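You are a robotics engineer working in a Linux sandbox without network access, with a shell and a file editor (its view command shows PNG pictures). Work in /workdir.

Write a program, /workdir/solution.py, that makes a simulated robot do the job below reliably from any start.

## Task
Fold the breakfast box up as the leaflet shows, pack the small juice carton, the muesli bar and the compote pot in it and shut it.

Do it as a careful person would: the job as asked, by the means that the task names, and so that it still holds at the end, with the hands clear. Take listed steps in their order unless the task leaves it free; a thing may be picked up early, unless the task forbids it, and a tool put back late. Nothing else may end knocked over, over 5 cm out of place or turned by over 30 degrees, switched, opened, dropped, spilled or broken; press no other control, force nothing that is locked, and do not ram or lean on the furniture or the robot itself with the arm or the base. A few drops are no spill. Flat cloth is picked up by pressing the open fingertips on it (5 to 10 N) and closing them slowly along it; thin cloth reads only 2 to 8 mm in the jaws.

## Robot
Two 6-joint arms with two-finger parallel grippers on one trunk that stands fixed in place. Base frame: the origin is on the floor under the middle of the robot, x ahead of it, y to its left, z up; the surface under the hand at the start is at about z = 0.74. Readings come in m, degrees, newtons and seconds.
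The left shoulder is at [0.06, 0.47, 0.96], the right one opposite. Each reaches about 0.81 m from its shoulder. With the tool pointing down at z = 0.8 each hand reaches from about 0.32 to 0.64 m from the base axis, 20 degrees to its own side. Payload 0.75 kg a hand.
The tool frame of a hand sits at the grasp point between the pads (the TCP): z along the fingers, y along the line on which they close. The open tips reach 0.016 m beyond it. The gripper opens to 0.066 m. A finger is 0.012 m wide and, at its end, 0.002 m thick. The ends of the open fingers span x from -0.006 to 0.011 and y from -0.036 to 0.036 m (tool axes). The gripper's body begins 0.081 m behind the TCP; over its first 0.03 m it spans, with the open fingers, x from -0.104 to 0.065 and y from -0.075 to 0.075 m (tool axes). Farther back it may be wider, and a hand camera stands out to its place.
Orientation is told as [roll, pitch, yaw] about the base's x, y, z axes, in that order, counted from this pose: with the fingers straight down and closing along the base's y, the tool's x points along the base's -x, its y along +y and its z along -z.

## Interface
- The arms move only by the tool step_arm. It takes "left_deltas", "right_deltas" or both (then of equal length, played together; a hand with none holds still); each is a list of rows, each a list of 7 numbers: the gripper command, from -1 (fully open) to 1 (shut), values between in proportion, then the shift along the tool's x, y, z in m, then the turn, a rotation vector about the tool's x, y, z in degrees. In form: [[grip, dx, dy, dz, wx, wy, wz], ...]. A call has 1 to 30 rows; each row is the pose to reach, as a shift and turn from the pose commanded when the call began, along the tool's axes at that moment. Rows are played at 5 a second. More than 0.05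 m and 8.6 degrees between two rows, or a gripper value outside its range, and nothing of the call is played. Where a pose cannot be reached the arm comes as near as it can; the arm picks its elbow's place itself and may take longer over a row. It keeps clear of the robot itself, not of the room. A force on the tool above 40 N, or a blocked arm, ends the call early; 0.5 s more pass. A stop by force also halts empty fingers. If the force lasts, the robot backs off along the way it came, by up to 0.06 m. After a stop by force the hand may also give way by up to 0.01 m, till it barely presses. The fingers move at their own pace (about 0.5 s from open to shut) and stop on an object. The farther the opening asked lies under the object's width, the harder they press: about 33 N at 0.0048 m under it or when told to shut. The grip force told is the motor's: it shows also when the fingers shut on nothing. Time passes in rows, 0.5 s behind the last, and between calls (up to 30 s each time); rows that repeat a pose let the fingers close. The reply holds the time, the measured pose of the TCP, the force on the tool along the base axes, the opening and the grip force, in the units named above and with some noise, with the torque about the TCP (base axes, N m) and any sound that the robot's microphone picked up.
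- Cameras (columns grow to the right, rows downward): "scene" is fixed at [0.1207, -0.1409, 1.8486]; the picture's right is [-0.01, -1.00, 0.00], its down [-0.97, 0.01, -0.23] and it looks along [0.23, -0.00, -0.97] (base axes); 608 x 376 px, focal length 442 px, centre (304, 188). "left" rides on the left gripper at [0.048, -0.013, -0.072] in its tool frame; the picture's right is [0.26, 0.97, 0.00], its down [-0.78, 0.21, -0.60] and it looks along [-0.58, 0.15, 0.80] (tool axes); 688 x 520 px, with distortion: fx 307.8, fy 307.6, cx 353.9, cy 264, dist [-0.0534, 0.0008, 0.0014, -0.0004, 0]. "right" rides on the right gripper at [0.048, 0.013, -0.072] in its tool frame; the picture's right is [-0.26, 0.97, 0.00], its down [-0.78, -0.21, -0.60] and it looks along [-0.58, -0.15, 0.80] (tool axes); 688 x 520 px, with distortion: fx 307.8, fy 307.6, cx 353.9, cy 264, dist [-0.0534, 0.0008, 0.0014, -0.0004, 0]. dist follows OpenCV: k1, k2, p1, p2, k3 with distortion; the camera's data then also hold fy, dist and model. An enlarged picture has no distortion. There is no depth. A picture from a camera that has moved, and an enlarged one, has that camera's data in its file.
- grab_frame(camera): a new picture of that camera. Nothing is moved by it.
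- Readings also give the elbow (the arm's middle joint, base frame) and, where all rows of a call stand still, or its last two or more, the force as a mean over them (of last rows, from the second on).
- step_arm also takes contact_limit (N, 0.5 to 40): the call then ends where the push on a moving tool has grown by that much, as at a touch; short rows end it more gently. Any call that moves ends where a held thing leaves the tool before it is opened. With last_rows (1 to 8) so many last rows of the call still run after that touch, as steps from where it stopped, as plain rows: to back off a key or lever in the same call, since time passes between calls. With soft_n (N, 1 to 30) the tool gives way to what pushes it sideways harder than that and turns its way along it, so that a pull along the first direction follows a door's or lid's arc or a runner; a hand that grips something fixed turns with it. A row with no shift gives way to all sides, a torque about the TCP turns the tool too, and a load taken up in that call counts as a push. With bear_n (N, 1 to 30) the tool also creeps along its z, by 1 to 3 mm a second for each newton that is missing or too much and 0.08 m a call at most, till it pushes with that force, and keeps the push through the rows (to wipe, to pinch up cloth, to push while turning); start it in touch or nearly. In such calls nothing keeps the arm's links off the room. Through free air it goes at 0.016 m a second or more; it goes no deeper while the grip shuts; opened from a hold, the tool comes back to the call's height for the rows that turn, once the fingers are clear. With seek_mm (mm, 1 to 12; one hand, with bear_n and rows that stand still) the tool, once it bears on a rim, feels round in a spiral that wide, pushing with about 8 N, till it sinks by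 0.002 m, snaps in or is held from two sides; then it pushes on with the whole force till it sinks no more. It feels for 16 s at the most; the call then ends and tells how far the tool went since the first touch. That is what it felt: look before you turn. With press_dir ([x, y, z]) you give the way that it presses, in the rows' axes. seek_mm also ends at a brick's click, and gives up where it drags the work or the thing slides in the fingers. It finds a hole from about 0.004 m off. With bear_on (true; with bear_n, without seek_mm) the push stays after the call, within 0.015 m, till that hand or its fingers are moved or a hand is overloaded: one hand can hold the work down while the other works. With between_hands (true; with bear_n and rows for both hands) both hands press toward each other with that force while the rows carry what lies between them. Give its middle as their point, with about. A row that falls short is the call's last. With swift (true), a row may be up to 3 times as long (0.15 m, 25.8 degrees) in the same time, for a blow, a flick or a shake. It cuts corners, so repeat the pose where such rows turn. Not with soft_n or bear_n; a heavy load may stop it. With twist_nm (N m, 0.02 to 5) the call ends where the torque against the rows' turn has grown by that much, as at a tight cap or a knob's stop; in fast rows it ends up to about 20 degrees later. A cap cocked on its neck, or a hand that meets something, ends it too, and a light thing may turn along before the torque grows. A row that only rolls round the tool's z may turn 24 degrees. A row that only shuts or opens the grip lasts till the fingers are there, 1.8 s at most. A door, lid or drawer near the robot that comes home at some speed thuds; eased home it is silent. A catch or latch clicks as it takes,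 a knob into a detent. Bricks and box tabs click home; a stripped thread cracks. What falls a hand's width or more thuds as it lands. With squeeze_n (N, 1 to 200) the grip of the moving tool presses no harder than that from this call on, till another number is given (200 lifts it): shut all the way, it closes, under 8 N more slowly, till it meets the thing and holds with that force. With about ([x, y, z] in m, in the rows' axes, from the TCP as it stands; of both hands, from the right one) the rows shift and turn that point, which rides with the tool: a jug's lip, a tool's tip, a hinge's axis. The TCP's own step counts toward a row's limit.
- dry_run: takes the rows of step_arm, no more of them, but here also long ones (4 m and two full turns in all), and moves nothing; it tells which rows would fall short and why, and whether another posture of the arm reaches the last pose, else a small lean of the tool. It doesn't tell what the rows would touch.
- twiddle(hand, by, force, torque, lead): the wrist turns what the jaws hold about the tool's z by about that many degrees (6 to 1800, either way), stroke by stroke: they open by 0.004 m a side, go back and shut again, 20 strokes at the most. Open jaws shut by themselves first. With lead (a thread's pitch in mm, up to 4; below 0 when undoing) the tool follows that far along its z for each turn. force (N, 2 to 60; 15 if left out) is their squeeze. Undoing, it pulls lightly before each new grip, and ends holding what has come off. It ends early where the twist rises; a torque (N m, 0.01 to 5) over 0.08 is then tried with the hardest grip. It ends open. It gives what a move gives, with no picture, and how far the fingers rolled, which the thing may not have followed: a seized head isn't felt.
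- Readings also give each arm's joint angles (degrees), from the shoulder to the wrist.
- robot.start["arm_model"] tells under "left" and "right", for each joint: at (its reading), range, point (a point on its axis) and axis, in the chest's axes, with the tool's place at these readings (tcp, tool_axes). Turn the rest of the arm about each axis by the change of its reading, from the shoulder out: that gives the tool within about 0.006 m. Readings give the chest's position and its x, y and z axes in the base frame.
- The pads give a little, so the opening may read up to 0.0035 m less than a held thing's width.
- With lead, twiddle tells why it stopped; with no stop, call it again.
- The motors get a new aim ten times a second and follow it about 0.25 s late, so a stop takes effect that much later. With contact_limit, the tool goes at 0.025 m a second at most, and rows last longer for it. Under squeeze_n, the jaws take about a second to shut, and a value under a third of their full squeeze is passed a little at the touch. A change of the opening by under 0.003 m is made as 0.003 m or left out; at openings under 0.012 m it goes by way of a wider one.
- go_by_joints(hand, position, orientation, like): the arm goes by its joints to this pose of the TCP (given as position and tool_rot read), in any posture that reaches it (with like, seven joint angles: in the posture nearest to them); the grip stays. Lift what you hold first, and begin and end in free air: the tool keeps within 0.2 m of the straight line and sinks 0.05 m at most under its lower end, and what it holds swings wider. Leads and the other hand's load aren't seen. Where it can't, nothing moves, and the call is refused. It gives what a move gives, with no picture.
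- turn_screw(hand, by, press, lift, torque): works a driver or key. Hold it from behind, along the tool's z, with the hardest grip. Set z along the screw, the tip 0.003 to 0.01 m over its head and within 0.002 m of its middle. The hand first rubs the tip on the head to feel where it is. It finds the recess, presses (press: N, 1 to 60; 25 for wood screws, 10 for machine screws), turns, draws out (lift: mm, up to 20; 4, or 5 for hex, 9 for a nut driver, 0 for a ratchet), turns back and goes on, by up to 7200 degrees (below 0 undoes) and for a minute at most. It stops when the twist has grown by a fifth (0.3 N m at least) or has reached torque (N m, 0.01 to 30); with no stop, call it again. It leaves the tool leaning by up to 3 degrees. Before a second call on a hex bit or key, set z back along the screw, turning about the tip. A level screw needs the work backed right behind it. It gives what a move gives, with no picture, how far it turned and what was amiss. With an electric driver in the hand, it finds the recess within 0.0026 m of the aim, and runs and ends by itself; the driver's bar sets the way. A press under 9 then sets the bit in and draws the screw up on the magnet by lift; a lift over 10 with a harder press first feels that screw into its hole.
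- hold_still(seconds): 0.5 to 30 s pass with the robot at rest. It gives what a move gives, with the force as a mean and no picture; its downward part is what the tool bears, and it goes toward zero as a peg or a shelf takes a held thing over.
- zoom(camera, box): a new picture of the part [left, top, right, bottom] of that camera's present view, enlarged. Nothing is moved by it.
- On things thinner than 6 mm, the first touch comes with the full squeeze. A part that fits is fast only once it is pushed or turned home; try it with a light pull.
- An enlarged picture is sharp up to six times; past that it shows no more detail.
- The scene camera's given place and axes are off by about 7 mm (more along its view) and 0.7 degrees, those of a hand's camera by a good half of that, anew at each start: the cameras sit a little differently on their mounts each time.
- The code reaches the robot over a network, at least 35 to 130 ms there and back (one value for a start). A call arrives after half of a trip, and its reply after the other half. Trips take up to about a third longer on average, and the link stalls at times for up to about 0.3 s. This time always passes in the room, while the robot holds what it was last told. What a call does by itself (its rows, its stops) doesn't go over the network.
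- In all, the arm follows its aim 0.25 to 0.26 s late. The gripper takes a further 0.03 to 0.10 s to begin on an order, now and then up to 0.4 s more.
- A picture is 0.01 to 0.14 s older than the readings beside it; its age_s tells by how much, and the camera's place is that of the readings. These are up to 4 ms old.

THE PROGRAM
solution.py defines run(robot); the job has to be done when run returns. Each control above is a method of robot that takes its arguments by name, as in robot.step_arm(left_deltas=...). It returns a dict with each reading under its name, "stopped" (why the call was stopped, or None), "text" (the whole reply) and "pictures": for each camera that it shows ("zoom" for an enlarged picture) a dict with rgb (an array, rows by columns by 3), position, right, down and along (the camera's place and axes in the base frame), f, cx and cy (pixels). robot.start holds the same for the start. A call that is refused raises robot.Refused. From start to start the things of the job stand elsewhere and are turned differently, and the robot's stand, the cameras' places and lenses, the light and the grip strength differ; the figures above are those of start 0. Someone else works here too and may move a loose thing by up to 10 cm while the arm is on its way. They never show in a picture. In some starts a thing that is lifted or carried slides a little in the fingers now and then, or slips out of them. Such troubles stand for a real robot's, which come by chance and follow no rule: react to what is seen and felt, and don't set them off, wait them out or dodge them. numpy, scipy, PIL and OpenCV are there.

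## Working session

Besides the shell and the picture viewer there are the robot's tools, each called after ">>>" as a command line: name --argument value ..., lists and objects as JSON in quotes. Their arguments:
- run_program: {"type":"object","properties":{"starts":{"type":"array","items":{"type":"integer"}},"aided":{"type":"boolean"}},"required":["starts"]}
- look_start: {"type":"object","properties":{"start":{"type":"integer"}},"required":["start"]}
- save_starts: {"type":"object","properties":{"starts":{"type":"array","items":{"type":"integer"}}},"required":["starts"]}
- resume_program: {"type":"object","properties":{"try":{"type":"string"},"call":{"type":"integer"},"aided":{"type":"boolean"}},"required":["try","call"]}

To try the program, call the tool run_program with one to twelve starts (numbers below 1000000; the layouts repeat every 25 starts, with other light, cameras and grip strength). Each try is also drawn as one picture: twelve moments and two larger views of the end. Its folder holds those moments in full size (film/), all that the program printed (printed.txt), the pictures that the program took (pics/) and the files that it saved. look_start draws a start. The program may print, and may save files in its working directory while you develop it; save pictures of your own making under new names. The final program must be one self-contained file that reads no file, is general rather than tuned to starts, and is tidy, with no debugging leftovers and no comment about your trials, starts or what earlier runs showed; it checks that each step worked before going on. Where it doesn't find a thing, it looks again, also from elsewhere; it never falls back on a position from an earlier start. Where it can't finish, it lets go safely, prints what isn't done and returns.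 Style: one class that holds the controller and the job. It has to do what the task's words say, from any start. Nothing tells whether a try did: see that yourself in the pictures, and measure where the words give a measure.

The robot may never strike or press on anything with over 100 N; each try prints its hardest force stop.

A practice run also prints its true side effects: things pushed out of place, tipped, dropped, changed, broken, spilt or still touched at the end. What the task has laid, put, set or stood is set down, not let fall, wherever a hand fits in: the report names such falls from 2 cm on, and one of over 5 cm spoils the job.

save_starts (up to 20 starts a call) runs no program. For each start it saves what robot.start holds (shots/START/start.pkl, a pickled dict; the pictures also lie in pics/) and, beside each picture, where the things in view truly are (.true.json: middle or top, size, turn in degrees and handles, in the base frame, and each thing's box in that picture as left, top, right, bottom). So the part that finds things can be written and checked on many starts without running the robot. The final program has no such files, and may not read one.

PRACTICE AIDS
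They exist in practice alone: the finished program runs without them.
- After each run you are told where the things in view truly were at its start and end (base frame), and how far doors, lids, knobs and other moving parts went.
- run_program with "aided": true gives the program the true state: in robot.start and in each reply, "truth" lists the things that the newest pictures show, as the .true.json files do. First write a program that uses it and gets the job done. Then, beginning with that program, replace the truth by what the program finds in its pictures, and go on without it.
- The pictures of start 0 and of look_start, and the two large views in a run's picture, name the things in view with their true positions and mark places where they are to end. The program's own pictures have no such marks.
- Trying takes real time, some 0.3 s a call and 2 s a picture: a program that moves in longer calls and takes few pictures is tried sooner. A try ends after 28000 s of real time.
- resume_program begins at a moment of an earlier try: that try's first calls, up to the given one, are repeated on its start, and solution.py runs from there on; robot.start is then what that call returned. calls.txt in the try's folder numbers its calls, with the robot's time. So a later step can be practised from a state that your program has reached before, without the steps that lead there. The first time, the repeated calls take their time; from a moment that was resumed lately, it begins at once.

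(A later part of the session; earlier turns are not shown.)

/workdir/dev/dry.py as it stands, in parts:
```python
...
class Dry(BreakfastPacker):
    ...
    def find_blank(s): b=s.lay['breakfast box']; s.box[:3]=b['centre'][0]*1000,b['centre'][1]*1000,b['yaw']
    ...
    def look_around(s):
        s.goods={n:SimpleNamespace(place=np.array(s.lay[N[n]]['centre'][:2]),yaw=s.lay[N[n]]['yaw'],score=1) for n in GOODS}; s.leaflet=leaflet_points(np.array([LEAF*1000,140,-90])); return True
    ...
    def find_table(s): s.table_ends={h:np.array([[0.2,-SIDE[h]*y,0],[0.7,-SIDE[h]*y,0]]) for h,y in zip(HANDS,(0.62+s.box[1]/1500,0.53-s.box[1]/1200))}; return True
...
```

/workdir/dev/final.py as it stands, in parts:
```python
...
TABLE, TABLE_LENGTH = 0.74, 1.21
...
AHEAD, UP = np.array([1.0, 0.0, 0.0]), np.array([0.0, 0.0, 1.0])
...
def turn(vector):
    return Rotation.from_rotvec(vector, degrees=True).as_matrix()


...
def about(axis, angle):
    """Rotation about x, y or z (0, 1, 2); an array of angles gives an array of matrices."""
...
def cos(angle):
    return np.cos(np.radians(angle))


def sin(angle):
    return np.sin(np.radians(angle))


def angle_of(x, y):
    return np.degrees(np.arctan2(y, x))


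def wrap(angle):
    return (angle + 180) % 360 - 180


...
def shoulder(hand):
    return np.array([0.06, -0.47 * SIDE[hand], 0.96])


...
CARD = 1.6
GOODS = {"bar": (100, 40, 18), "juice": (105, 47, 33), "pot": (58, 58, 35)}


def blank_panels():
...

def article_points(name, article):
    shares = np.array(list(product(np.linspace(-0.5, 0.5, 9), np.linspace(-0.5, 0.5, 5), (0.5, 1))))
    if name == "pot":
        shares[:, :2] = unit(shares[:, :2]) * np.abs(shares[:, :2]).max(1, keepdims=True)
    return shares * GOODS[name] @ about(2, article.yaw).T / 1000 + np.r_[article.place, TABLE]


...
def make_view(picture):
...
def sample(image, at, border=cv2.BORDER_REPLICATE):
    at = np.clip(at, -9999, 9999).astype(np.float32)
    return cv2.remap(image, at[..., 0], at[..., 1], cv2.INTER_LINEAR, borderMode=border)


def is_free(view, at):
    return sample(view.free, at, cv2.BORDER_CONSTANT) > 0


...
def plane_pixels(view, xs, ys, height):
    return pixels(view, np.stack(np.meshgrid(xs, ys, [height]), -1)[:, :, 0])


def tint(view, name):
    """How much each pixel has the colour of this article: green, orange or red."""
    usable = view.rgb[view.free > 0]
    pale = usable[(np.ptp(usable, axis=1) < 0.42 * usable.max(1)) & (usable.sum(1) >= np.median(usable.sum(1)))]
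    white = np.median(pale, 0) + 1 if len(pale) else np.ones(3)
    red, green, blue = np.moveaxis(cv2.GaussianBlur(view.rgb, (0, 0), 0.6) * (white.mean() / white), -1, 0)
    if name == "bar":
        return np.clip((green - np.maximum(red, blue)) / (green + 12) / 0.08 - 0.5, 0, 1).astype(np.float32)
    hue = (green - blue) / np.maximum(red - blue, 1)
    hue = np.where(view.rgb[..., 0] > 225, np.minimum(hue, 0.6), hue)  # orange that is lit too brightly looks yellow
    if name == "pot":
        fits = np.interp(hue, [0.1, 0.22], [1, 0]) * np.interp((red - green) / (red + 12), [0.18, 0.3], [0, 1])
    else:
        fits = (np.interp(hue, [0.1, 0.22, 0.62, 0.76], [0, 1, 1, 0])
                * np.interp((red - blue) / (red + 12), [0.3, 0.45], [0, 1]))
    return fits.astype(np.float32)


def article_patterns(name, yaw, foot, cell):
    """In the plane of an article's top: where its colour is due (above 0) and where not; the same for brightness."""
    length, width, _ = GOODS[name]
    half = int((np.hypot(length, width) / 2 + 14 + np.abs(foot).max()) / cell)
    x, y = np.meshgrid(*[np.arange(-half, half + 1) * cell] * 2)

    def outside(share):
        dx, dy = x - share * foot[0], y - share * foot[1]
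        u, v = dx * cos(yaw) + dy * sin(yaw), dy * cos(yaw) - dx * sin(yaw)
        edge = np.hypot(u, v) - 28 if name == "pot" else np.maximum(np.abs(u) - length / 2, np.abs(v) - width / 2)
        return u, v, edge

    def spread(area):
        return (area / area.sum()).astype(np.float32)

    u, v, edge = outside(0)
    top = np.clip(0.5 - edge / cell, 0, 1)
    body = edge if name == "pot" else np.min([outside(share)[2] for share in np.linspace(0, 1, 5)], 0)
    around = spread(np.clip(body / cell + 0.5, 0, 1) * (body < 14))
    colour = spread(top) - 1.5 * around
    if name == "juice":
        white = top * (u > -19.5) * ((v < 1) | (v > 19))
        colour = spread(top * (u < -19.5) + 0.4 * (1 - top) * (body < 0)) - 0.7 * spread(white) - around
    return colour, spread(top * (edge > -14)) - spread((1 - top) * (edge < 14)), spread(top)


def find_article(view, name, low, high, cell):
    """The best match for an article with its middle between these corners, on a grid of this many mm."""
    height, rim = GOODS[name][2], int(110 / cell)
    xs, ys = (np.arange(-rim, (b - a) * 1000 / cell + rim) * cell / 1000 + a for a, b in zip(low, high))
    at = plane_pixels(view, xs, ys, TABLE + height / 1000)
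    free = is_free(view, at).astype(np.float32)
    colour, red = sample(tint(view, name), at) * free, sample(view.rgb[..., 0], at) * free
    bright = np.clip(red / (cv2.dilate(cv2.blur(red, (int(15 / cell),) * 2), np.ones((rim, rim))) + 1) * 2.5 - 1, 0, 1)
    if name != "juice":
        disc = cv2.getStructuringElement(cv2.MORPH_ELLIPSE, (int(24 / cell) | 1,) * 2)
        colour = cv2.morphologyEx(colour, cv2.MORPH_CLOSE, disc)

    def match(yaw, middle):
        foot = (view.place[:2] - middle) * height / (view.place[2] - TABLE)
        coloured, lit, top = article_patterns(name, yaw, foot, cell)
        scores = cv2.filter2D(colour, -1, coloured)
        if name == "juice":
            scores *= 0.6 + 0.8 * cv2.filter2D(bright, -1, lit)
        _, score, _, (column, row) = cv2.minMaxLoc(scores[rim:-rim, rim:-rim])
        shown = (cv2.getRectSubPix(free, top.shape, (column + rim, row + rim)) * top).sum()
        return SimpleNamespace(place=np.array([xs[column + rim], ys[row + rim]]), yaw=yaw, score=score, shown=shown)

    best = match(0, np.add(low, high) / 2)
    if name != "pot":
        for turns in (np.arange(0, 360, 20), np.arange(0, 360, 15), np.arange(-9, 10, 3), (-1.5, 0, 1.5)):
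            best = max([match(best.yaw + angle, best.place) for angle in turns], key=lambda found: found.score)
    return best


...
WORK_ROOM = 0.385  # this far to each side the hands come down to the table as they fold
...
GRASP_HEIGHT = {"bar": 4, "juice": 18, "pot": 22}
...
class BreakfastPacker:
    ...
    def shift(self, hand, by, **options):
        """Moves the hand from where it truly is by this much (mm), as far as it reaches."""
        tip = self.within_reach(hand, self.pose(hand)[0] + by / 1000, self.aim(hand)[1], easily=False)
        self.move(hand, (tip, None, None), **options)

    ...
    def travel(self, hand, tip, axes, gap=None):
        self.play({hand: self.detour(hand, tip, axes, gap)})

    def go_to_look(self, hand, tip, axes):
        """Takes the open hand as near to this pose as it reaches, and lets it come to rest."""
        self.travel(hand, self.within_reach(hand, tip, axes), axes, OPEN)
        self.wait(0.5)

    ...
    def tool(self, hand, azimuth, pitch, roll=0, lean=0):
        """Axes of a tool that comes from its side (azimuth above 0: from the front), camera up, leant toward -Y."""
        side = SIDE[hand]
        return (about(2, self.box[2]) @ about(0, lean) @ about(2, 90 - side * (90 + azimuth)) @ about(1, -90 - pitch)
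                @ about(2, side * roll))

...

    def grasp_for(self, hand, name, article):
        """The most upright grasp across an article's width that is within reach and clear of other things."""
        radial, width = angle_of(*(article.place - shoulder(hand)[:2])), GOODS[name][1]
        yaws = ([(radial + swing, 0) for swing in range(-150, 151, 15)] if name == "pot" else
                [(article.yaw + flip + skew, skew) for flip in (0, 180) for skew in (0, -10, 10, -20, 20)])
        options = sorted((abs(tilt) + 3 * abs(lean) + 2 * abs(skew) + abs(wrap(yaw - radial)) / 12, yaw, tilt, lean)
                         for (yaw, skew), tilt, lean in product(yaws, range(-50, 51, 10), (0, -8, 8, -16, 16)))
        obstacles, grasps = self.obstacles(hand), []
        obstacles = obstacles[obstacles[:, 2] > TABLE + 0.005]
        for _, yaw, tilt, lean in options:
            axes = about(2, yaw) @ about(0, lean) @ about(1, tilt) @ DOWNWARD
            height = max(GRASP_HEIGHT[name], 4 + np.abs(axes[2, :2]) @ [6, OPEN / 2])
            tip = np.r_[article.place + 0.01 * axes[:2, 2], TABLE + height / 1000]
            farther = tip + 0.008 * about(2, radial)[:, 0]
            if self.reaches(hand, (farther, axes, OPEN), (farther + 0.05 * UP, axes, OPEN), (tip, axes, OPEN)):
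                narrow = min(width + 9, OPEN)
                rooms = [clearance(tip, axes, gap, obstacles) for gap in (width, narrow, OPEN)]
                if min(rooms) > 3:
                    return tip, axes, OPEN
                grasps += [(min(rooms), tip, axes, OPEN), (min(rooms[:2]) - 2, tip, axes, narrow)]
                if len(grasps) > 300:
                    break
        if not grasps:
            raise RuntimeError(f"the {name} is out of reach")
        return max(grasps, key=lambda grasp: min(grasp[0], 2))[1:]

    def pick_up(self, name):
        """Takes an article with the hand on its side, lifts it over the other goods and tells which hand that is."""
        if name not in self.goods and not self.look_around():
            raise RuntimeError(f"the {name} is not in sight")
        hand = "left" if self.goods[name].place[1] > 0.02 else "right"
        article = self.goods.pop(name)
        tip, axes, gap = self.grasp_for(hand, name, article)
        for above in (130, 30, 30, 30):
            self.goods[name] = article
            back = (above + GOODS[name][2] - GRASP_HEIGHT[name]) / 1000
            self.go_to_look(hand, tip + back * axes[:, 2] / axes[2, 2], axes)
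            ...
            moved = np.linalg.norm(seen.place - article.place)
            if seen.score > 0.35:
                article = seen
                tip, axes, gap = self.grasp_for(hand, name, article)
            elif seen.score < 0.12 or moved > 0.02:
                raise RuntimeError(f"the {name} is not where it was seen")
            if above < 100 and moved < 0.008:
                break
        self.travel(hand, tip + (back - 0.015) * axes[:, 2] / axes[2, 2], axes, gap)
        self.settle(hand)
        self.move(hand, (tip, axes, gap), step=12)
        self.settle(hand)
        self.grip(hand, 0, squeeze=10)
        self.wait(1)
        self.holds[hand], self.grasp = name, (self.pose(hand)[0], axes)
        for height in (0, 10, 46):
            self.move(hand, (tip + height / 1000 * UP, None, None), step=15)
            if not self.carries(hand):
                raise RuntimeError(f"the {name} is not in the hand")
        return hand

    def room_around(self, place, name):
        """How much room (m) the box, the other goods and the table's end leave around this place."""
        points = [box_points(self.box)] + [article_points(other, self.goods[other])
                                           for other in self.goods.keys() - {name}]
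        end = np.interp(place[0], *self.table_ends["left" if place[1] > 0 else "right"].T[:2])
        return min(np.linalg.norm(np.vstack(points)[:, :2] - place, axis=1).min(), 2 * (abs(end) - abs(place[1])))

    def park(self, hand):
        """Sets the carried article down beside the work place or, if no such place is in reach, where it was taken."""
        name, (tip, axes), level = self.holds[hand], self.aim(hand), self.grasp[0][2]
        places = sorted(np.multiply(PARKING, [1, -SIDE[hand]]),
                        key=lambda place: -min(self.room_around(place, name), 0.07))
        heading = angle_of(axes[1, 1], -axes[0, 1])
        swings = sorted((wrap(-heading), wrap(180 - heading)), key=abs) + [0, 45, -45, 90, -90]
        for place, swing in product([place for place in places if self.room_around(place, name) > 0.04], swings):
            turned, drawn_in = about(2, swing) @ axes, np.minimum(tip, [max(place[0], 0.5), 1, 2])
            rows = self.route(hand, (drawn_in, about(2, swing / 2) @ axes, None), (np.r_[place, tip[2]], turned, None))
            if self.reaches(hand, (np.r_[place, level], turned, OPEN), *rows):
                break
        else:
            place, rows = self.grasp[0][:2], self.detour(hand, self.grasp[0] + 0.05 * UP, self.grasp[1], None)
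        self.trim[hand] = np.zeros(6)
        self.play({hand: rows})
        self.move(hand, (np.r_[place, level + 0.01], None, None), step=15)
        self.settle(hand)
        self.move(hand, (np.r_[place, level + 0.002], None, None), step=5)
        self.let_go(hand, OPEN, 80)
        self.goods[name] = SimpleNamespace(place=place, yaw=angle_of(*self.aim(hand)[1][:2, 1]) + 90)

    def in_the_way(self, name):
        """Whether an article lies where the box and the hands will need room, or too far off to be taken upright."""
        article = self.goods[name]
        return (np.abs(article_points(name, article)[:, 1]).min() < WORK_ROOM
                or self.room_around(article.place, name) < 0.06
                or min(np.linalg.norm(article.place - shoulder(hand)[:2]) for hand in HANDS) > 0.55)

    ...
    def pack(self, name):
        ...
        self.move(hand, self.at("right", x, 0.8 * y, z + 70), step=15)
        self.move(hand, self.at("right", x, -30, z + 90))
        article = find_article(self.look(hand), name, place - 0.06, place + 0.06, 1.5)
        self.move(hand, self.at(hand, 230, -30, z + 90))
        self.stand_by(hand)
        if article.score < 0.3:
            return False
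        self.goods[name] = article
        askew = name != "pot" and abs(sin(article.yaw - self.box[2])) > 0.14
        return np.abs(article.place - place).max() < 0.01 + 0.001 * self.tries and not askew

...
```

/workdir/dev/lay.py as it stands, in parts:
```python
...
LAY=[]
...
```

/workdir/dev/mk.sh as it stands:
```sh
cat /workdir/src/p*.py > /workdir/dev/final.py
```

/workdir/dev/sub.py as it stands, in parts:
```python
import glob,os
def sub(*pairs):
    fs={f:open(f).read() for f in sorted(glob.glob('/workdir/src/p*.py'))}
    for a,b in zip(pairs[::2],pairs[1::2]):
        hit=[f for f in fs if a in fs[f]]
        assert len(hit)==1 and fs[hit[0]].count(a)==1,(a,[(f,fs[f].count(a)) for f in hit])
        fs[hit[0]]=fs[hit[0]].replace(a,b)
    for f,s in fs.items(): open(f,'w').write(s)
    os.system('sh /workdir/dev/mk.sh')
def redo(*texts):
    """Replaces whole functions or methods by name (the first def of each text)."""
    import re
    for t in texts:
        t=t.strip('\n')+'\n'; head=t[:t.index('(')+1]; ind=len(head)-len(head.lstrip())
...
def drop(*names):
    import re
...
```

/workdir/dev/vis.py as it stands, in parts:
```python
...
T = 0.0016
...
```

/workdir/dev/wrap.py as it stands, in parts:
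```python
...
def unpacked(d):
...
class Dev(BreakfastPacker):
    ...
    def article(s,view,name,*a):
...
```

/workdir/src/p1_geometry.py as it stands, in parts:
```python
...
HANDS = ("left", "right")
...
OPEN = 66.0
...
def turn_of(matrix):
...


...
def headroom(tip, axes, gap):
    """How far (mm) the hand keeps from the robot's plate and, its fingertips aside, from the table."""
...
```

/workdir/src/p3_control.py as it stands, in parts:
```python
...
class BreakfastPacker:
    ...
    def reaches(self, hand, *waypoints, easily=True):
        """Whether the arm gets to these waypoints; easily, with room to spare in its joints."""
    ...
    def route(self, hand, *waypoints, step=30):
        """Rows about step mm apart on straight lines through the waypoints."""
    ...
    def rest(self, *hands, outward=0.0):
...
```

```bash
cd /workdir/dev; cat > /tmp/e.py <<'EOF'
from sub import *
sub('''def article_points(name, article):
    shares = np.array(list(product(np.linspace(-0.5, 0.5, 9), np.linspace(-0.5, 0.5, 5), (0.5, 1))))
''','''def pot_rings(tilt, yaw):
    """Points (m) around the foot and the rim of a pot that rests at height 0, its lid tilted toward this heading."""
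    ring = about(2, np.arange(0, 360, 15))[:, :, 0]
    rings = np.array([22 * ring - 17.5 * UP, 28 * ring + 17.5 * UP]) @ (about(2, yaw) @ about(1, tilt)).T
    return (rings - rings[..., 2].min() * UP) / 1000


def article_points(name, article):
    if article.tilt:
        return np.vstack(pot_rings(article.tilt, article.yaw)) + np.r_[article.place, TABLE]
    shares = np.array(list(product(np.linspace(-0.5, 0.5, 9), np.linspace(-0.5, 0.5, 5), (0.5, 1))))
''',
'''"""How much each pixel has the colour of this article: green, orange or red."""''',
'''"""How much each pixel has the colour of this article: green, orange or red; the pot's wall is golden."""''',
'''    else:
        fits = (np.interp(hue, [0.1, 0.22, 0.62, 0.76]''','''    elif name == "pot wall":
        fits = np.interp(hue, [0.52, 0.64], [0, 1]) * np.interp((red - blue) / (red + 12), [0.16, 0.26], [0, 1])
    else:
        fits = (np.interp(hue, [0.1, 0.22, 0.62, 0.76]''',
'''        return SimpleNamespace(place=np.array([xs[column + rim], ys[row + rim]]), yaw=yaw, score=score, shown=shown)
''','''        return SimpleNamespace(place=np.array([xs[column + rim], ys[row + rim]]), yaw=yaw, tilt=0, score=score)
''',
'''        shown = (cv2.getRectSubPix(free, top.shape, (column + rim, row + rim)) * top).sum()
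''','',
'coloured, lit, top = article_patterns','coloured, lit = article_patterns',
' - spread((1 - top) * (edge < 14)), spread(top)',' - spread((1 - top) * (edge < 14))',
'''def find_article(view, name, low, high, cell):
''','''def find_pot_outline(view, low, high, cell):
    """The best match between these corners for the whole pot: on its foot, on its side or on its lid."""
    height, rim = 0.025, int(75 / cell)
    xs, ys = (np.arange(-rim, (b - a) * 1000 / cell + rim) * cell / 1000 + a for a, b in zip(low, high))
    at = plane_pixels(view, xs, ys, TABLE + height)
    red, golden = (sample(tint(view, part), at) * is_free(view, at) for part in ("pot", "pot wall"))

    def area(points, eye):
        flat = eye[:2] + (points - eye)[:, :2] * (height - eye[2]) / (points - eye)[:, 2:]
        hull = cv2.convexHull(np.round(flat * 1000 / cell + rim).astype(np.int32))
        return cv2.fillConvexPoly(np.zeros((2 * rim + 1,) * 2, np.float32), hull, 1)

    def match(tilt, yaw, middle):
        (foot, top), eye = pot_rings(tilt, yaw), view.place - np.r_[middle, TABLE]
        whole = area(np.r_[foot, top], eye)
        lid = area(top, eye) * ((eye - top[0]) @ (top - foot).mean(0) > 0)
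        around = cv2.dilate(whole, np.ones((int(20 / cell) | 1,) * 2)) - whole
        scores = cv2.filter2D(red, -1, lid - around) + cv2.filter2D(golden, -1, whole - 0.5 * lid - around)
        _, score, _, (column, row) = cv2.minMaxLoc(scores[rim:-rim, rim:-rim] / whole.sum())
        return SimpleNamespace(place=np.array([xs[column + rim], ys[row + rim]]), yaw=yaw, tilt=tilt, score=score)

    best = match(0, 0, np.add(low, high) / 2)
    for step in (45, 8):
        attitudes = [(0, 0), (180, 0), *product([POT_ON_SIDE], range(0, 360, step))]
        best = max([match(*attitude, best.place) for attitude in attitudes], key=lambda found: found.score)
    return best


def find_article(view, name, low, high, cell):
''',
'''"pot": (58, 58, 35)}
''','''"pot": (58, 58, 35)}
POT_ON_SIDE = 80  # the tapered pot's tilt when it has fallen over
''')
EOF
grep -n "\.shown" ../src/*.py; PYTHONPATH=. python /tmp/e.py
cat > ep.py <<'EOF'
import sys,glob,pickle,time,json
from wrap import *
from multiprocessing import Pool
cv2.setNumThreads(1)
def one(f):
    d=pickle.load(open(f,'rb'))
    if d['name']!='pot' or d['args'][0][0]<0: return
    v=unpacked(d['view']); t=time.time(); r=find_pot_outline(v,*d['args']); t=time.time()-t; T=d['truth']
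    e=np.linalg.norm(r.place-T['centre'][:2])*1000 if T else -1
    return f[14:],v.camera,round(d['result'].score,2),r.tilt,r.yaw,round(r.score,2),round(e),T and T['tilt'],round(t,1)
if __name__=='__main__':
    fs=[f for g in sys.argv[1:] for f in sorted(glob.glob(f'/workdir/runs/{g}/art*.pk'))]
    R=[r for r in Pool(2).map(one,fs,8) if r]
    print(len(R),'upright right:',np.percentile([r[5] for r in R if r[3]==0 and r[6]<25],[0,5,50,100]),'time',max(r[-1] for r in R))
    for r in sorted((r for r in R if r[3] or r[7]),key=lambda r:-r[5])[:25]: print(*r)
EOF
python ep.py '07[89]_*' '080_*' '082_*' '091_*'
cat > /tmp/g.py <<'EOF'
import json,glob,sys
from final import *
from PIL import Image
def load(p):
    return make_view(dict(json.load(open(p+'.json')),rgb=np.array(Image.open(p+'.png').convert('RGB'))))
for n in '108_right 110_scene 111_zoom 115_right 118_right'.split():
    v=load(f'../runs/092_start515/pics/{n}'); print(n,find_pot_outline(v,(0.2, -0.66), (0.82, 0.6), 3),find_pot_outline(v,(0.34,-0.58),(0.58,-0.34),1.5).__dict__)
EOF
PYTHONPATH=. python /tmp/g.py
```

```text
357 upright right: [0.25  0.547 0.77  0.86 ] time 1.2
078_start54/art008.pk right 0.93 0 0 0.83 2 4 0.5
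079_start108/art005.pk right 0.94 0 0 0.82 1 2 0.5
082_start204/art008.pk right 0.94 0 0 0.82 3 4 0.5
078_start54/art007.pk right 0.94 0 0 0.81 2 4 0.5
079_start108/art006.pk right 0.95 0 0 0.81 2 2 0.5
082_start213/art009.pk right 0.96 0 0 0.81 1 3 0.5
082_start213/art010.pk right 0.96 0 0 0.81 1 3 0.5
080_start104/art017.pk right 0.95 0 0 0.79 4 4 0.4
080_start118/art010.pk right 0.97 0 0 0.79 3 3 0.4
091_start513/art015.pk right 0.95 0 0 0.79 1 3 0.5
080_start113/art009.pk right 0.95 0 0 0.78 2 3 0.4
080_start113/art010.pk right 0.96 0 0 0.78 1 3 0.5
082_start204/art007.pk right 0.94 0 0 0.78 2 4 0.5
091_start513/art016.pk right 0.95 0 0 0.78 1 3 0.5
080_start118/art009.pk right 0.95 0 0 0.76 1 3 0.5
080_start104/art016.pk right 0.94 0 0 0.75 2 4 0.5
080_start104/art008.pk right 0.9 0 0 0.7 6 4 0.9
079_start108/art003.pk scene 0.9 0 0 0.68 3 2 0.9
082_start204/art001.pk scene 0.88 0 0 0.68 2 4 1.1
080_start118/art003.pk scene 0.76 0 0 0.64 1 3 0.9
082_start213/art003.pk scene 0.74 0 0 0.64 4 3 1.0
078_start54/art002.pk scene 0.76 0 0 0.6 2 4 0.9
080_start113/art003.pk scene 0.63 0 0 0.57 1 3 0.9
079_start106/art016.pk left 0.34 80 56 0.5 684 0 0.9
079_start106/art034.pk left 0.33 80 56 0.49 684 0 0.9Traceback (most recent call last):
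  File "/tmp/g.py", line 2, in <module>
    from final import *
  File "/workdir/dev/final.py", line 10, in <module>
    import cv2
ModuleNotFoundError: No module named 'cv2'
```

```bash
cd /workdir/dev; sed -i 's/if r\[3\] or r\[7\]/if r[3]/' ep.py; cp /tmp/g.py g1.py; cat >> g1.py <<'EOF'
ps=sorted(glob.glob('../runs/083_start302/pics/*.png')); n=[int(p.split('/')[-1].split('_')[0]) for p in ps]
single=[p for p,k in zip(ps,n) if k-1 not in n and k+1 not in n and 'right' in p and k>520]
for p in single[:12]:
    v=load(p[:-4]); r=find_pot_outline(v,(0.28,-0.15),(0.42,0.0),1.5); print(p[-14:],r.__dict__,round(find_article(v,'pot',(0.28,-0.15),(0.42,0.0),1.5).score,2))
EOF
python g1.py | sed 's/namespace//; s/array//g; s/\(0\.[0-9][0-9][0-9]\)[0-9]*/\1/g'; python ep.py '07[89]_*' '080_*' '082_*' '091_*'
```

```text
108_right (place=([ 0.461, -0.465]), yaw=272, tilt=80, score=0.796) {'place': ([ 0.46 , -0.463]), 'yaw': 280, 'tilt': 80, 'score': 0.789}
110_scene (place=([ 0.449, -0.447]), yaw=280, tilt=80, score=0.694) {'place': ([ 0.448 , -0.458]), 'yaw': 0, 'tilt': 180, 'score': 0.706}
111_zoom (place=([ 0.452, -0.444]), yaw=280, tilt=80, score=0.722) {'place': ([ 0.449, -0.445 ]), 'yaw': 272, 'tilt': 80, 'score': 0.720}
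115_right (place=([ 0.467, -0.45 ]), yaw=288, tilt=80, score=0.760) {'place': ([ 0.461, -0.454 ]), 'yaw': 8, 'tilt': 80, 'score': 0.758}
118_right (place=([ 0.464, -0.459]), yaw=280, tilt=80, score=0.809) {'place': ([ 0.464, -0.458]), 'yaw': 288, 'tilt': 80, 'score': 0.828}
/522_right.png {'place': ([ 0.28, -0.15]), 'yaw': 0, 'tilt': 0, 'score': 0.0} 0.0
/538_right.png {'place': ([ 0.391 , -0.001]), 'yaw': 8, 'tilt': 80, 'score': 0.322} 0.13
/544_right.png {'place': ([ 0.403 , -0.004]), 'yaw': 8, 'tilt': 80, 'score': 0.430} 0.0
/549_right.png {'place': ([ 0.28, -0.15]), 'yaw': 0, 'tilt': 0, 'score': 0.0} 0.0
/552_right.png {'place': ([ 0.28, -0.15]), 'yaw': 0, 'tilt': 0, 'score': 0.0} 0.0
/567_right.png {'place': ([ 0.376 , -0.094]), 'yaw': 0, 'tilt': 0, 'score': 0.394} 0.21
/573_right.png {'place': ([ 0.373 , -0.061]), 'yaw': 280, 'tilt': 80, 'score': 0.872} 0.01
/582_right.png {'place': ([ 0.28, -0.15]), 'yaw': 0, 'tilt': 0, 'score': 0.0} 0.0
/585_right.png {'place': ([ 0.385, -0.15 ]), 'yaw': 0, 'tilt': 180, 'score': 0.002} 0.0
/588_right.png {'place': ([ 0.28, -0.15]), 'yaw': 0, 'tilt': 0, 'score': 0.0} 0.0
/591_right.png {'place': ([ 0.386, -0.052]), 'yaw': 280, 'tilt': 80, 'score': 0.646} 0.49
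/594_right.png {'place': ([ 0.388 , -0.043]), 'yaw': 88, 'tilt': 80, 'score': 0.627} 0.05
357 upright right: [0.25  0.547 0.77  0.86 ] time 1.2
079_start106/art016.pk left 0.34 80 56 0.5 684 0 0.9
079_start106/art034.pk left 0.33 80 56 0.49 684 0 1.1
079_start106/art043.pk left 0.34 80 296 0.49 691 0 1.1
080_start115/art007.pk scene 0.45 80 128 0.49 516 0 0.9
079_start106/art017.pk left 0.3 80 24 0.48 687 0 0.9
079_start106/art025.pk left 0.32 80 56 0.48 684 0 1.0
079_start106/art026.pk left 0.28 80 296 0.48 654 0 0.9
079_start106/art035.pk left 0.25 80 24 0.48 648 0 1.0
079_start106/art044.pk left 0.31 80 24 0.47 648 0 1.1
079_start106/art041.pk right 0.0 80 0 0.46 381 0 1.0
079_start106/art023.pk right 0.0 80 0 0.45 381 0 0.9
079_start106/art042.pk left 0.0 80 8 0.45 645 0 1.0
079_start106/art013.pk right 0.0 80 0 0.44 381 0 1.0
079_start106/art015.pk left 0.0 80 352 0.44 648 0 0.9
079_start106/art024.pk left 0.0 80 8 0.43 645 0 1.0
079_start106/art028.pk scene 0.29 80 24 0.43 379 0 1.0
079_start106/art033.pk left 0.0 80 32 0.43 681 0 1.0
080_start104/art001.pk scene 0.08 80 336 0.43 582 4 1.0
080_start104/art006.pk scene 0.06 80 320 0.43 585 4 0.9
080_start115/art005.pk scene 0.43 80 104 0.43 510 0 1.0
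079_start106/art019.pk scene 0.23 80 24 0.42 377 0 0.9
080_start106/art002.pk scene 0.27 80 24 0.41 377 0 1.0
079_start106/art032.pk right 0.0 80 0 0.39 381 0 1.0
079_start106/art037.pk scene 0.26 80 24 0.38 376 0 1.0
091_start513/art005.pk scene 0.19 80 352 0.38 530 3 1.0
```

```bash
cd /workdir/dev; cat > /tmp/e.py <<'EOF'
from sub import *
sub('''on a grid of this many mm."""
''','''on a grid of this many mm."""
    if name == "pot" and (fallen := find_pot_outline(view, low, high, cell)).tilt and fallen.score > 0.58:
        return fallen
''',
'''    def grasp_for(self, hand, name, article):
        """The most upright grasp across an article's width that is within reach and clear of other things."""
        radial, width = angle_of(*(article.place - shoulder(hand)[:2])), GOODS[name][1]
        yaws = ([(radial + swing, 0) for swing in range(-150, 151, 15)] if name == "pot" else
''','''    def grasp_for(self, hand, name, article, slant=0):
        """A grasp across an article's width, within reach and clear of other things, as near this slant as can be."""
        radial, width = angle_of(*(article.place - shoulder(hand)[:2])), GOODS[name][1]
        yaws = ([(radial + swing, 0) for swing in range(-150, 151, 15)] if name == "pot" and not article.tilt else
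''',
'''        options = sorted((abs(tilt) + 3 * abs(lean) + 2 * abs(skew) + abs(wrap(yaw - radial)) / 12, yaw, tilt, lean)
''','''        options = sorted((abs(tilt - slant * cos(yaw - article.yaw)) + 3 * abs(lean) + 2 * abs(skew)
                          + abs(wrap(yaw - radial)) / 12, yaw, tilt, lean)
''',
'height = max(GRASP_HEIGHT[name], 4','height = max(15 if article.tilt else GRASP_HEIGHT[name], 4',
'''    def pick_up(self, name):
        """Takes an article with the hand on its side, lifts it over the other goods and tells which hand that is."""
''','''    def lift(self, name):
        """Takes an article with the hand on its side and lifts it over the other goods. Tells the hand and how it lay."""
''',
'''        self.travel(hand, tip + (back - 0.015) * axes''','''        if article.tilt:
            tip, axes, gap = self.grasp_for(hand, name, article, slant=40)
            self.go_to_look(hand, tip + 0.09 * axes[:, 2] / axes[2, 2], axes)
        self.travel(hand, tip + (back - 0.015) * axes''',
'''                raise RuntimeError(f"the {name} is not in the hand")
        return hand
''','''                raise RuntimeError(f"the {name} is not in the hand")
        return hand, article

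    def stand_up(self, hand, pot):
        """Parks the fallen pot that the hand has lifted, turned toward its foot as far as the hand can slant."""
        (tip, axes), heading = self.grasp, about(2, pot.yaw)
        swing = min(pot.tilt, 50 + angle_of(-axes[2, 2], -axes[:, 2] @ heading[:, 0]))
        before, after = (pot_rings(tilt, pot.yaw).mean((0, 1)) + np.r_[pot.place, TABLE]
                         for tilt in (pot.tilt, pot.tilt - swing))
        righting = turn(-swing * heading[:, 1])
        self.grasp = (after + righting @ (tip - before), righting @ axes)
        self.shift(hand, 30 * UP, step=15)
        self.park(hand)

    def pick_up(self, name):
        """Lifts an article the right way up and tells which hand holds it."""
        for _ in range(5):
            hand, article = self.lift(name)
            if not article.tilt:
                return hand
            self.stand_up(hand, article)
        raise RuntimeError(f"the {name} does not stay on its foot")
''',
'''        heading = angle_of(axes[1, 1], -axes[0, 1])
        swings''','''        heading, first_heading = (angle_of(tool[1, 1], -tool[0, 1]) for tool in (axes, self.grasp[1]))
        swings''',
'''            turned, drawn_in = about(2, swing) @ axes, np.minimum(tip, [max(place[0], 0.5), 1, 2])
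''','''            turned = about(2, heading + swing - first_heading) @ self.grasp[1]
            drawn_in = np.minimum(tip, [max(place[0], 0.5), 1, 2])
''',
'[1][:2, 1]) + 90)','[1][:2, 1]) + 90, tilt=0)',
'''"""Whether an article lies where the box and the hands will need room, or too far off to be taken upright."""''',
'''"""Whether an article has fallen over, lies where the work needs room, or too far off to be taken upright."""''',
'return (np.abs(article_points(name, article)[:, 1]).min() < WORK_ROOM','return (article.tilt > 0 or np.abs(article_points(name, article)[:, 1]).min() < WORK_ROOM',
'askew = name != "pot" and abs(sin(article.yaw - self.box[2])) > 0.14','askew = article.tilt > 0 if name == "pot" else abs(sin(article.yaw - self.box[2])) > 0.14')
sub('''"""Takes an article with the hand on its side and lifts it over the other goods. Tells the hand and how it lay."""''','''"""Lifts an article over the other goods with the hand on its side. Tells that hand and how the article lay."""''')
EOF
python - <<'EOF'
exec(open('/tmp/e.py').read())
EOF
awk 'length>120' final.py; grep -n "SimpleNamespace(place" *.py | grep -v "^final_" | cut -c1-160; cat dry.py | head -70
```

```text
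dry.py:23:        s.goods={n:SimpleNamespace(place=np.array(s.lay[N[n]]['centre'][:2]),yaw=s.lay[N[n]]['yaw'],score=1) for n in GOODS}; s.leaflet=leaflet_points
ea.py:6:    e=(r.place-T['centre'][:2])*1000; seen=is_free(v,pixels(v,article_points(d['name'],SimpleNamespace(place=T['centre'][:2],yaw=T['yaw'])))[None]).mean
final.py:669:        return SimpleNamespace(place=np.array([xs[column + rim], ys[row + rim]]), yaw=yaw, tilt=tilt, score=score)
final.py:699:        return SimpleNamespace(place=np.array([xs[column + rim], ys[row + rim]]), yaw=yaw, tilt=0, score=score)
final.py:1324:        self.goods[name] = SimpleNamespace(place=place, yaw=angle_of(*self.aim(hand)[1][:2, 1]) + 90, tilt=0)
"""Dry run of the job on a perfect fake robot: reach, guards, clearances."""
import sys,pickle,time,traceback; sys.path.insert(0,'/workdir/dev')
from lay import LAY
import final
from final import *
N={'bar':'muesli bar','juice':'small juice carton','pot':'compote pot'}
class Dry(BreakfastPacker):
    rows=0; pics=0
    def call(s,name,**kw):
        if name=='step_arm': s.rows+=len(kw.get('left_deltas',kw.get('right_deltas')))+3
        s.clicks+=kw.get('squeeze_n')==14 and 2
        return dict(s.reply,stopped=None,text='')
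    def joints(s,h): return s.goal[h] if h in s.goal else super().joints(h)
    def width(s,h): return s.gap[h]
    def check_pinch(s,h): pass
    def carries(s,h): return True
    def look(s,*a): s.pics+=1
    def sight(s,c): s.pics+=1; return []
    def fit_errors(s,x): pass
    def find_blank(s): b=s.lay['breakfast box']; s.box[:3]=b['centre'][0]*1000,b['centre'][1]*1000,b['yaw']
    def calibrate(s): super().calibrate(); return True
    def look_around(s):
        s.goods={n:SimpleNamespace(place=np.array(s.lay[N[n]]['centre'][:2]),yaw=s.lay[N[n]]['yaw'],score=1) for n in GOODS}; s.leaflet=leaflet_points(np.array([LEAF*1000,140,-90])); return True
    def offset_in_hand(s,h): return 0
    def find_table(s): s.table_ends={h:np.array([[0.2,-SIDE[h]*y,0],[0.7,-SIDE[h]*y,0]]) for h,y in zip(HANDS,(0.62+s.box[1]/1500,0.53-s.box[1]/1200))}; return True
    def pick_up(s,name):
        a=s.goods[name]; a.score=1; final.find_article=lambda *x:a; return super().pick_up(name)
    def park(s,h): n=s.holds[h]; super().park(h); s.near[n+str(len(s.near))]=(*s.goods[n].place.round(2).tolist(),round(s.goods[n].yaw%180),round(np.degrees(np.arccos(-s.grasp[1][2,2]))))
    def pack(s,n): super().pack(n); return True
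    def observe(s,creases=(),shift=0,**kw):
        s.pics+=3
        for n,l in dict(creases).items():
            v=s.angle(n)
            if l==(-2,40): v=15
            if l==(130,156): v=148
            if l==(-35,45): v=-8
            if n=='back' and l==(45,110) and s.angle('left outer')<5: v=66
            if n=='back' and l==(55,110): v=87
            if n=='tuck' and l==(0,100): v=63
            if 'wing' in n: v=103 if l==(0,112) else 93
            if n=='lid': v={(10,70):35,(20,95):89}.get(l,v)
            if n=='tuck' and l==(30,110): v=90
            s.box[STATE.index(n)]=v
    def play(s,routes,*a,**kw):
        for h,rows in routes.items():
            O=s.obstacles(h); nb=len(box_points(s.box)); nh=len(hand_points(s.gap[OTHER[h]])); nl=len(s.leaflet)
            for tip,axes,gap in rows[::-2]:
                P=hand_pieces(gap); q=(O-tip)@axes; d=np.maximum(P.min(1)[:,None]-q,q-P.max(1)[:,None]).max(2)*1000
                for k,v in (('box',d[10:,:nb]),('hand',d[:,nb:nb+nh]),('good',d[:,nb+nh:len(O)-nl]),('leaf',d[:,len(O)-nl:])):
                    if v.size and v.min()<6: s.near[h[0]+k]=min(s.near.get(h[0]+k,99),round(v.min()))
            b=min(s.solve(h,*r)[4] for r in rows)
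            if b<13: fr=[f for f in traceback.extract_stack() if f.filename.endswith('final.py') and f.name not in('move','travel','shift','move_fork','press')][-1]; s.near[f'{h[0]}J5 {fr.name}:{fr.lineno}']=round(b)
        super().play(routes,*a,**kw)
    def detour(s,h,*w):
        rows=super().detour(h,*w); O=s.obstacles(h); c=[clearance(*r,O) for r in rows]
        if min(c)<3: s.near[h[0]+'travel']=(round(c[0]),round(min(c)),round(c[-1]))
        return rows
    def attempt(s,step,*a):
        s.near={}; s.tries=0; r=s.rows; ok=step(*a)
        if VERB or s.near or not ok: print(' ',step.__name__,*a,ok,f'{(s.rows-r)/5:.0f}s',s.near)
        return ok
if __name__=='__main__':
    starts=eval(sys.argv[1]); upto=int(sys.argv[2]); LEAF=float(sys.argv[3]); VERB=len(starts)==1
    for k in starts:
        r=SimpleNamespace(start=pickle.load(open(f'/workdir/shots/{k}/start.pkl','rb')),Refused=KeyError); s=Dry(r); s.lay=LAY[k]; t=time.time()
        try:
            for st in list(s.steps())[:upto]: s.attempt(*st[1:])
        except RuntimeError as e:
            print(' ',st[0],e)
            if VERB: raise
```

```bash
cd /workdir/dev; sed -i "s/yaw=s.lay\[N\[n\]\]\['yaw'\],score=1)/yaw=s.lay[N[n]]['yaw'],score=1,tilt=0)/" dry.py; grep -n SimpleNamespace dry2.py | cut -c1-150; cat > dry3.py <<'EOF'
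import dry
from dry import *
from multiprocessing import Pool
dry.LEAF=0.6; dry.VERB=False
def one(seed):
    rng=np.random.default_rng(seed); k=int(rng.integers(20))
    r=SimpleNamespace(start=pickle.load(open(f'/workdir/shots/{k}/start.pkl','rb')),Refused=KeyError); s=Dry(r); s.lay=LAY[k]; s.near={}
    s.find_blank(); s.find_table(); s.look_around(); s.rest(*HANDS)
    p=s.goods['pot']; a=rng.random(); p.place=p.place*a+(1-a)*np.array([rng.choice([0.33,0.46]),-0.46])+rng.normal(0,0.02,2); p.tilt=int(rng.choice([80,80,80,180])); p.yaw=int(rng.integers(360))*(p.tilt<100)
    if np.linalg.norm(p.place-s.goods['juice'].place)<0.09: return
    final.find_article=lambda *x:p; s.near={}; fb=[]
    try:
        h,art=s.lift('pot'); ax=s.grasp[1]; sl=angle_of(-ax[2, 2], -ax[:, 2] @ about(2,p.yaw)[:, 0]); g=s.grasp[0]; s.stand_up(h,art)
        return f"{k} {p.place.round(2)} {p.tilt} {p.yaw} slant {sl:.0f} level {1000*(s.grasp[0][2]-TABLE):.0f} {'FALLBACK' if np.allclose(s.goods['pot'].place,s.grasp[0][:2]) else ''} {s.near}"
    except RuntimeError as e: return f"{k} {p.place.round(2)} {p.tilt} {p.yaw} ERROR {e} {[f.name for f in traceback.extract_tb(e.__traceback__)][1:5]}"
if __name__=='__main__':
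    R=[r for r in Pool(2).map(one,range(int(sys.argv[1]))) if r]
    bad=[r for r in R if 'ERROR' in r or 'FALL' in r or r.count(':')>1 or 'slant -' in r]
    print(len(R),len(bad)); print('\n'.join(R[:6])); print(); print('\n'.join(bad[:30]))
EOF
time python dry3.py 120
```

```text
16:    r=SimpleNamespace(start=pickle.load(open(f'/workdir/shots/{k}/start.pkl','rb')),Refused=KeyError); s=Noisy(r); s.lay=LAY[k]; s.noisy=False; n+=
102 16
17 [ 0.54 -0.4 ] 80 292 slant 40 level 9  {'pot0': (0.33, -0.52, 112, 40)}
9 [ 0.57 -0.35] 80 112 slant 40 level 9  {'pot0': (0.52, -0.52, 112, 40)}
16 [ 0.37 -0.48] 80 216 slant 40 level 9  {'pot0': (0.33, -0.46, 0, 40)}
16 [ 0.37 -0.45] 80 33 slant 40 level 9  {'pot0': (0.33, -0.46, 78, 40)}
14 [ 0.6  -0.29] 80 218 slant 40 level 9  {'pot0': (0.33, -0.42, 83, 40)}
13 [ 0.46 -0.26] 180 0 slant 30 level 25  {'pot0': (0.33, -0.46, 90, 50)}

14 [ 0.63 -0.17] 80 313 slant -10 level 21  {'rgood': 3, 'pot1': (0.46, -0.42, 88, 52)}
17 [ 0.68 -0.27] 80 27 slant -20 level 21  {'pot0': (0.33, -0.52, 72, 50)}
2 [ 0.4  -0.36] 80 281 slant 40 level 9  {'rgood': -9, 'pot1': (0.33, -0.42, 0, 40)}
17 [ 0.54 -0.32] 80 247 slant 40 level 9  {'rgood': -9, 'pot1': (0.33, -0.52, 67, 40)}
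11 [ 0.52 -0.29] 80 248 slant 40 level 9  {'rgood': -9, 'pot1': (0.33, -0.46, 68, 40)}
2 [ 0.46 -0.29] 180 0 slant 40 level 22  {'rgood': -17, 'pot1': (0.33, -0.42, 0, 50)}
19 [ 0.51 -0.27] 80 198 ERROR the right hand cannot take a pose that is needed ['stand_up', 'park', 'park', 'detour']
7 [ 0.5  -0.44] 80 195 ERROR a pose is beyond the right arm's joints ['stand_up', 'park', 'park', 'move']
1 [ 0.37 -0.42] 80 160 ERROR the right hand would meet the table or the robot ['stand_up', 'park', 'park', 'move']
17 [ 0.66 -0.29] 80 194 ERROR the right hand cannot take a pose that is needed ['stand_up', 'park', 'park', 'detour']
14 [ 0.61 -0.19] 80 300 ERROR a pose is beyond the right arm's joints ['stand_up', 'park', 'park', 'move']
6 [ 0.71 -0.32] 180 0 slant -30 level 25  {'rgood': 3, 'pot1': (0.46, -0.46, 135, 50)}
14 [ 0.59 -0.25] 80 135 slant 40 level 9  {'rgood': 5, 'pot1': (0.33, -0.42, 0, 40)}
2 [ 0.5  -0.31] 80 176 slant 37 level 10  {'rgood': 1, 'pot1': (0.33, -0.42, 0, 46)}
4 [ 0.56 -0.17] 80 182 ERROR the right hand cannot take a pose that is needed ['stand_up', 'park', 'park', 'detour']
7 [ 0.66 -0.47] 80 190 ERROR the right hand cannot take a pose that is needed ['stand_up', 'park', 'park', 'detour']
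real	0m39.378s
user	1m11.202s
sys	0m0.828s
```

```bash
cd /workdir/dev; cat > /tmp/e.py <<'EOF'
from sub import *
sub('max(15 if article.tilt','max(18 if article.tilt',
'''            drawn_in = np.minimum(tip, [max(place[0], 0.5), 1, 2])
            rows = self.route(hand, (drawn_in, about(2, swing / 2) @ axes, None), (np.r_[place, tip[2]], turned, None))
            if self.reaches(hand, (np.r_[place, level], turned, OPEN), *rows):
''','''            drawn_in = np.minimum(tip, [max(place[0], 0.5), 1, 2]), axes @ turn(turn_of(axes.T @ turned) / 2), None
            rows = self.route(hand, drawn_in, (np.r_[place, tip[2]], turned, None))
            if self.reaches(hand, *[(np.r_[place, z], turned, OPEN) for z in np.arange(level, tip[2], 0.015)], *rows):
''')
EOF
python - <<'EOF'
exec(open('/tmp/e.py').read())
EOF
sed -i "s/or r.count(':')>1 or 'slant -' in r//" dry3.py; time python dry3.py 240
```

```text
209 13
17 [ 0.54 -0.4 ] 80 292 slant 40 level 10  {'pot0': (0.33, -0.52, 112, 40)}
9 [ 0.57 -0.35] 80 112 slant 40 level 10  {'pot0': (0.52, -0.52, 112, 40)}
16 [ 0.37 -0.48] 80 216 slant 40 level 10  {'pot0': (0.33, -0.46, 0, 40)}
16 [ 0.37 -0.45] 80 33 slant 40 level 10  {'pot0': (0.33, -0.46, 78, 40)}
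14 [ 0.6  -0.29] 80 218 slant 40 level 10  {'pot0': (0.33, -0.42, 0, 40)}
13 [ 0.46 -0.26] 180 0 slant 30 level 26  {'pot0': (0.33, -0.46, 90, 50)}

2 [ 0.46 -0.29] 180 0 ERROR the right hand would meet the table or the robot ['stand_up', 'park', 'park', 'let_go']
19 [ 0.51 -0.27] 80 198 ERROR the right hand cannot take a pose that is needed ['stand_up', 'park', 'park', 'detour']
7 [ 0.5  -0.44] 80 195 ERROR a pose is beyond the right arm's joints ['stand_up', 'park', 'park', 'move']
1 [ 0.37 -0.42] 80 160 ERROR the right hand would meet the table or the robot ['stand_up', 'park', 'park', 'move']
17 [ 0.66 -0.29] 80 194 ERROR the right hand cannot take a pose that is needed ['stand_up', 'park', 'park', 'detour']
14 [ 0.61 -0.19] 80 300 ERROR a pose is beyond the right arm's joints ['stand_up', 'park', 'park', 'move']
4 [ 0.56 -0.17] 80 182 ERROR the right hand cannot take a pose that is needed ['stand_up', 'park', 'park', 'detour']
7 [ 0.66 -0.47] 80 190 ERROR the right hand cannot take a pose that is needed ['stand_up', 'park', 'park', 'detour']
7 [ 0.67 -0.44] 80 194 ERROR the right hand cannot take a pose that is needed ['stand_up', 'park', 'park', 'detour']
19 [ 0.52 -0.23] 80 211 ERROR the right hand cannot take a pose that is needed ['stand_up', 'park', 'park', 'detour']
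7 [ 0.34 -0.47] 80 216 ERROR the right hand would meet the table or the robot ['lift', 'travel', 'play', '<genexpr>']
18 [ 0.54 -0.22] 80 72 ERROR the right hand would meet the table or the robot ['stand_up', 'park', 'park', 'move']
2 [ 0.54 -0.28] 80 212 ERROR the right hand cannot take a pose that is needed ['stand_up', 'park', 'park', 'detour']
real	1m12.540s
user	2m15.570s
sys	0m1.354s
```

```bash
cd /workdir/dev; cat > g2.py <<'EOF'
from dry3 import *
for k,pl,yaw in ((19,(.51,-.27),198),(17,(.66,-.29),194),(1,(.37,-.42),160),(14,(.61,-.19),300),(18,(.54,-.22),72)):
    r=SimpleNamespace(start=pickle.load(open(f'/workdir/shots/{k}/start.pkl','rb')),Refused=KeyError); s=Dry(r); s.lay=LAY[k]; s.near={}
    s.find_blank(); s.find_table(); s.look_around(); s.rest(*HANDS)
    p=s.goods['pot']; p.place=np.array(pl); p.tilt=80; p.yaw=yaw; final.find_article=lambda *x:p
    h,art=s.lift('pot'); print(k,pl,yaw,s.goal[h].round(),s.grasp[1][:,2].round(2)); n=[0]
    def reaches(hand,*w,easily=True):
        ok=Dry.reaches(s,hand,*w,easily=easily)
        if len(w)>5 and (n[0]<7 or ok):
            n[0]+=1; print('  ',w[0][0].round(2),w[0][1][:,2].round(1),''.join('.' if Dry.reaches(s,hand,x) else 'e' if Dry.reaches(s,hand,x,easily=False) else 'H' if headroom(*x)<0 else 'J' for x in w))
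        return ok
    s.reaches=reaches
    try: s.stand_up(h,art)
    except RuntimeError as e: print(e)
EOF
python g2.py
```

```text
19 (0.51, -0.27) 198 [ 25.  28. 101.  -5.  31.  10.] [ 0.33  0.11 -0.94]
   [ 0.33 -0.42  0.76] [-0.8 -0.  -0.6] H...................
   [ 0.33 -0.42  0.76] [ 0.8 -0.  -0.6] HHHHHH.....................eee
   [ 0.33 -0.42  0.76] [-0.7 -0.2 -0.6] H...................
   [ 0.33 -0.42  0.76] [-0.3 -0.7 -0.6] H...................
   [ 0.33 -0.42  0.76] [-0.7  0.3 -0.6] H...................
   [ 0.33 -0.42  0.76] [ 0.2 -0.7 -0.6] H.....................
   [ 0.33 -0.42  0.76] [-0.2  0.7 -0.6] H.....................
the right hand cannot take a pose that is needed
17 (0.66, -0.29) 194 [17. 46. 70. -3. 34.  5.] [ 0.49  0.12 -0.87]
   [ 0.33 -0.52  0.75] [-0.8  0.  -0.6] H.....................
   [ 0.33 -0.52  0.75] [ 0.8 -0.  -0.6] HHHHHH.....................eeJee
   [ 0.33 -0.52  0.75] [-0.7 -0.2 -0.6] H.....................
   [ 0.33 -0.52  0.75] [-0.4 -0.7 -0.6] H......................
   [ 0.33 -0.52  0.75] [-0.7  0.4 -0.6] H......................
   [ 0.33 -0.52  0.75] [ 0.2 -0.7 -0.6] H........................
   [ 0.33 -0.52  0.75] [-0.2  0.7 -0.6] H........................
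the right hand cannot take a pose that is needed
1 (0.37, -0.42) 160 [ 21.   5. 146. -74.  20. 110.] [ 0.47 -0.17 -0.87]
   [ 0.33 -0.46  0.75] [-0.8  0.  -0.6] H.................
   [ 0.33 -0.46  0.75] [ 0.8  0.  -0.6] HHHHHH.....eeeeeeeJeeeeeeJJJJe
   [ 0.33 -0.46  0.75] [-0.7  0.3 -0.6] H.................
   [ 0.33 -0.46  0.75] [-0.7 -0.3 -0.6] H...................
   [ 0.33 -0.46  0.75] [-0.3  0.7 -0.6] H...................
   [ 0.33 -0.46  0.75] [-0.3 -0.7 -0.6] H.......................
   [ 0.33 -0.46  0.75] [ 0.3  0.7 -0.6] H.......................
the right hand would meet the table or the robot
14 (0.61, -0.19) 300 [ 24.  62.  34.  11.  77. -99.] [ 0.03  0.22 -0.98]
   [ 0.33 -0.42  0.76] [ 0.8  0.  -0.6] HHHHH..............eH
   [ 0.33 -0.42  0.76] [-0.8 -0.  -0.6] H...........JJJ..........
   [ 0.33 -0.42  0.76] [ 0.4 -0.6 -0.6] H...................
   [ 0.33 -0.42  0.76] [ 0.8 -0.2 -0.6] HHHHH..............eH
   [ 0.33 -0.42  0.76] [-0.2 -0.8 -0.6] H....................
   [ 0.33 -0.42  0.76] [ 0.6  0.4 -0.6] HHHHH.........eeeee.eee
   [ 0.33 -0.42  0.76] [-0.6 -0.4 -0.6] H......................
a pose is beyond the right arm's joints
18 (0.54, -0.22) 72 [ 30.  54.  50.  -7.  84. -41.] [-0.05 -0.17 -0.98]
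   [ 0.33 -0.46  0.76] [ 0.8  0.  -0.6] JJJJJ..........eee.eeJ
   [ 0.33 -0.46  0.76] [-0.8  0.  -0.6] JJJJJ.................eJ
   [ 0.33 -0.46  0.76] [ 0.2  0.7 -0.6] e...................
   [ 0.33 -0.46  0.76] [-0.3  0.7 -0.6] .....................
```

```bash
cd /workdir/dev; python - <<'EOF'
from sub import *
sub('min(pot.tilt, 50 + angle_of','min(pot.tilt, 40 + angle_of')
EOF
sed -i "s/b=min(s.solve(h,\*r)\[4\] for r in rows)/b=min(s.solve_nearly(h,*r)[4] for r in rows)/" dry.py; time python dry3.py 300 | sed -n '1p;8,40p'
```

```text
258 2

2 [ 0.54 -0.28] 80 212 ERROR the right hand cannot take a pose that is needed ['stand_up', 'park', 'park', 'detour']
5 [ 0.41 -0.35] 80 208 slant 40 level 10 FALLBACK {'rgood': 4, 'rJ5 stand_up:1284': 12, 'rJ5 park:1319': 12, 'pot3': (0.4, -0.35, 29, 40)}
real	1m29.217s
user	2m49.489s
sys	0m1.544s
```

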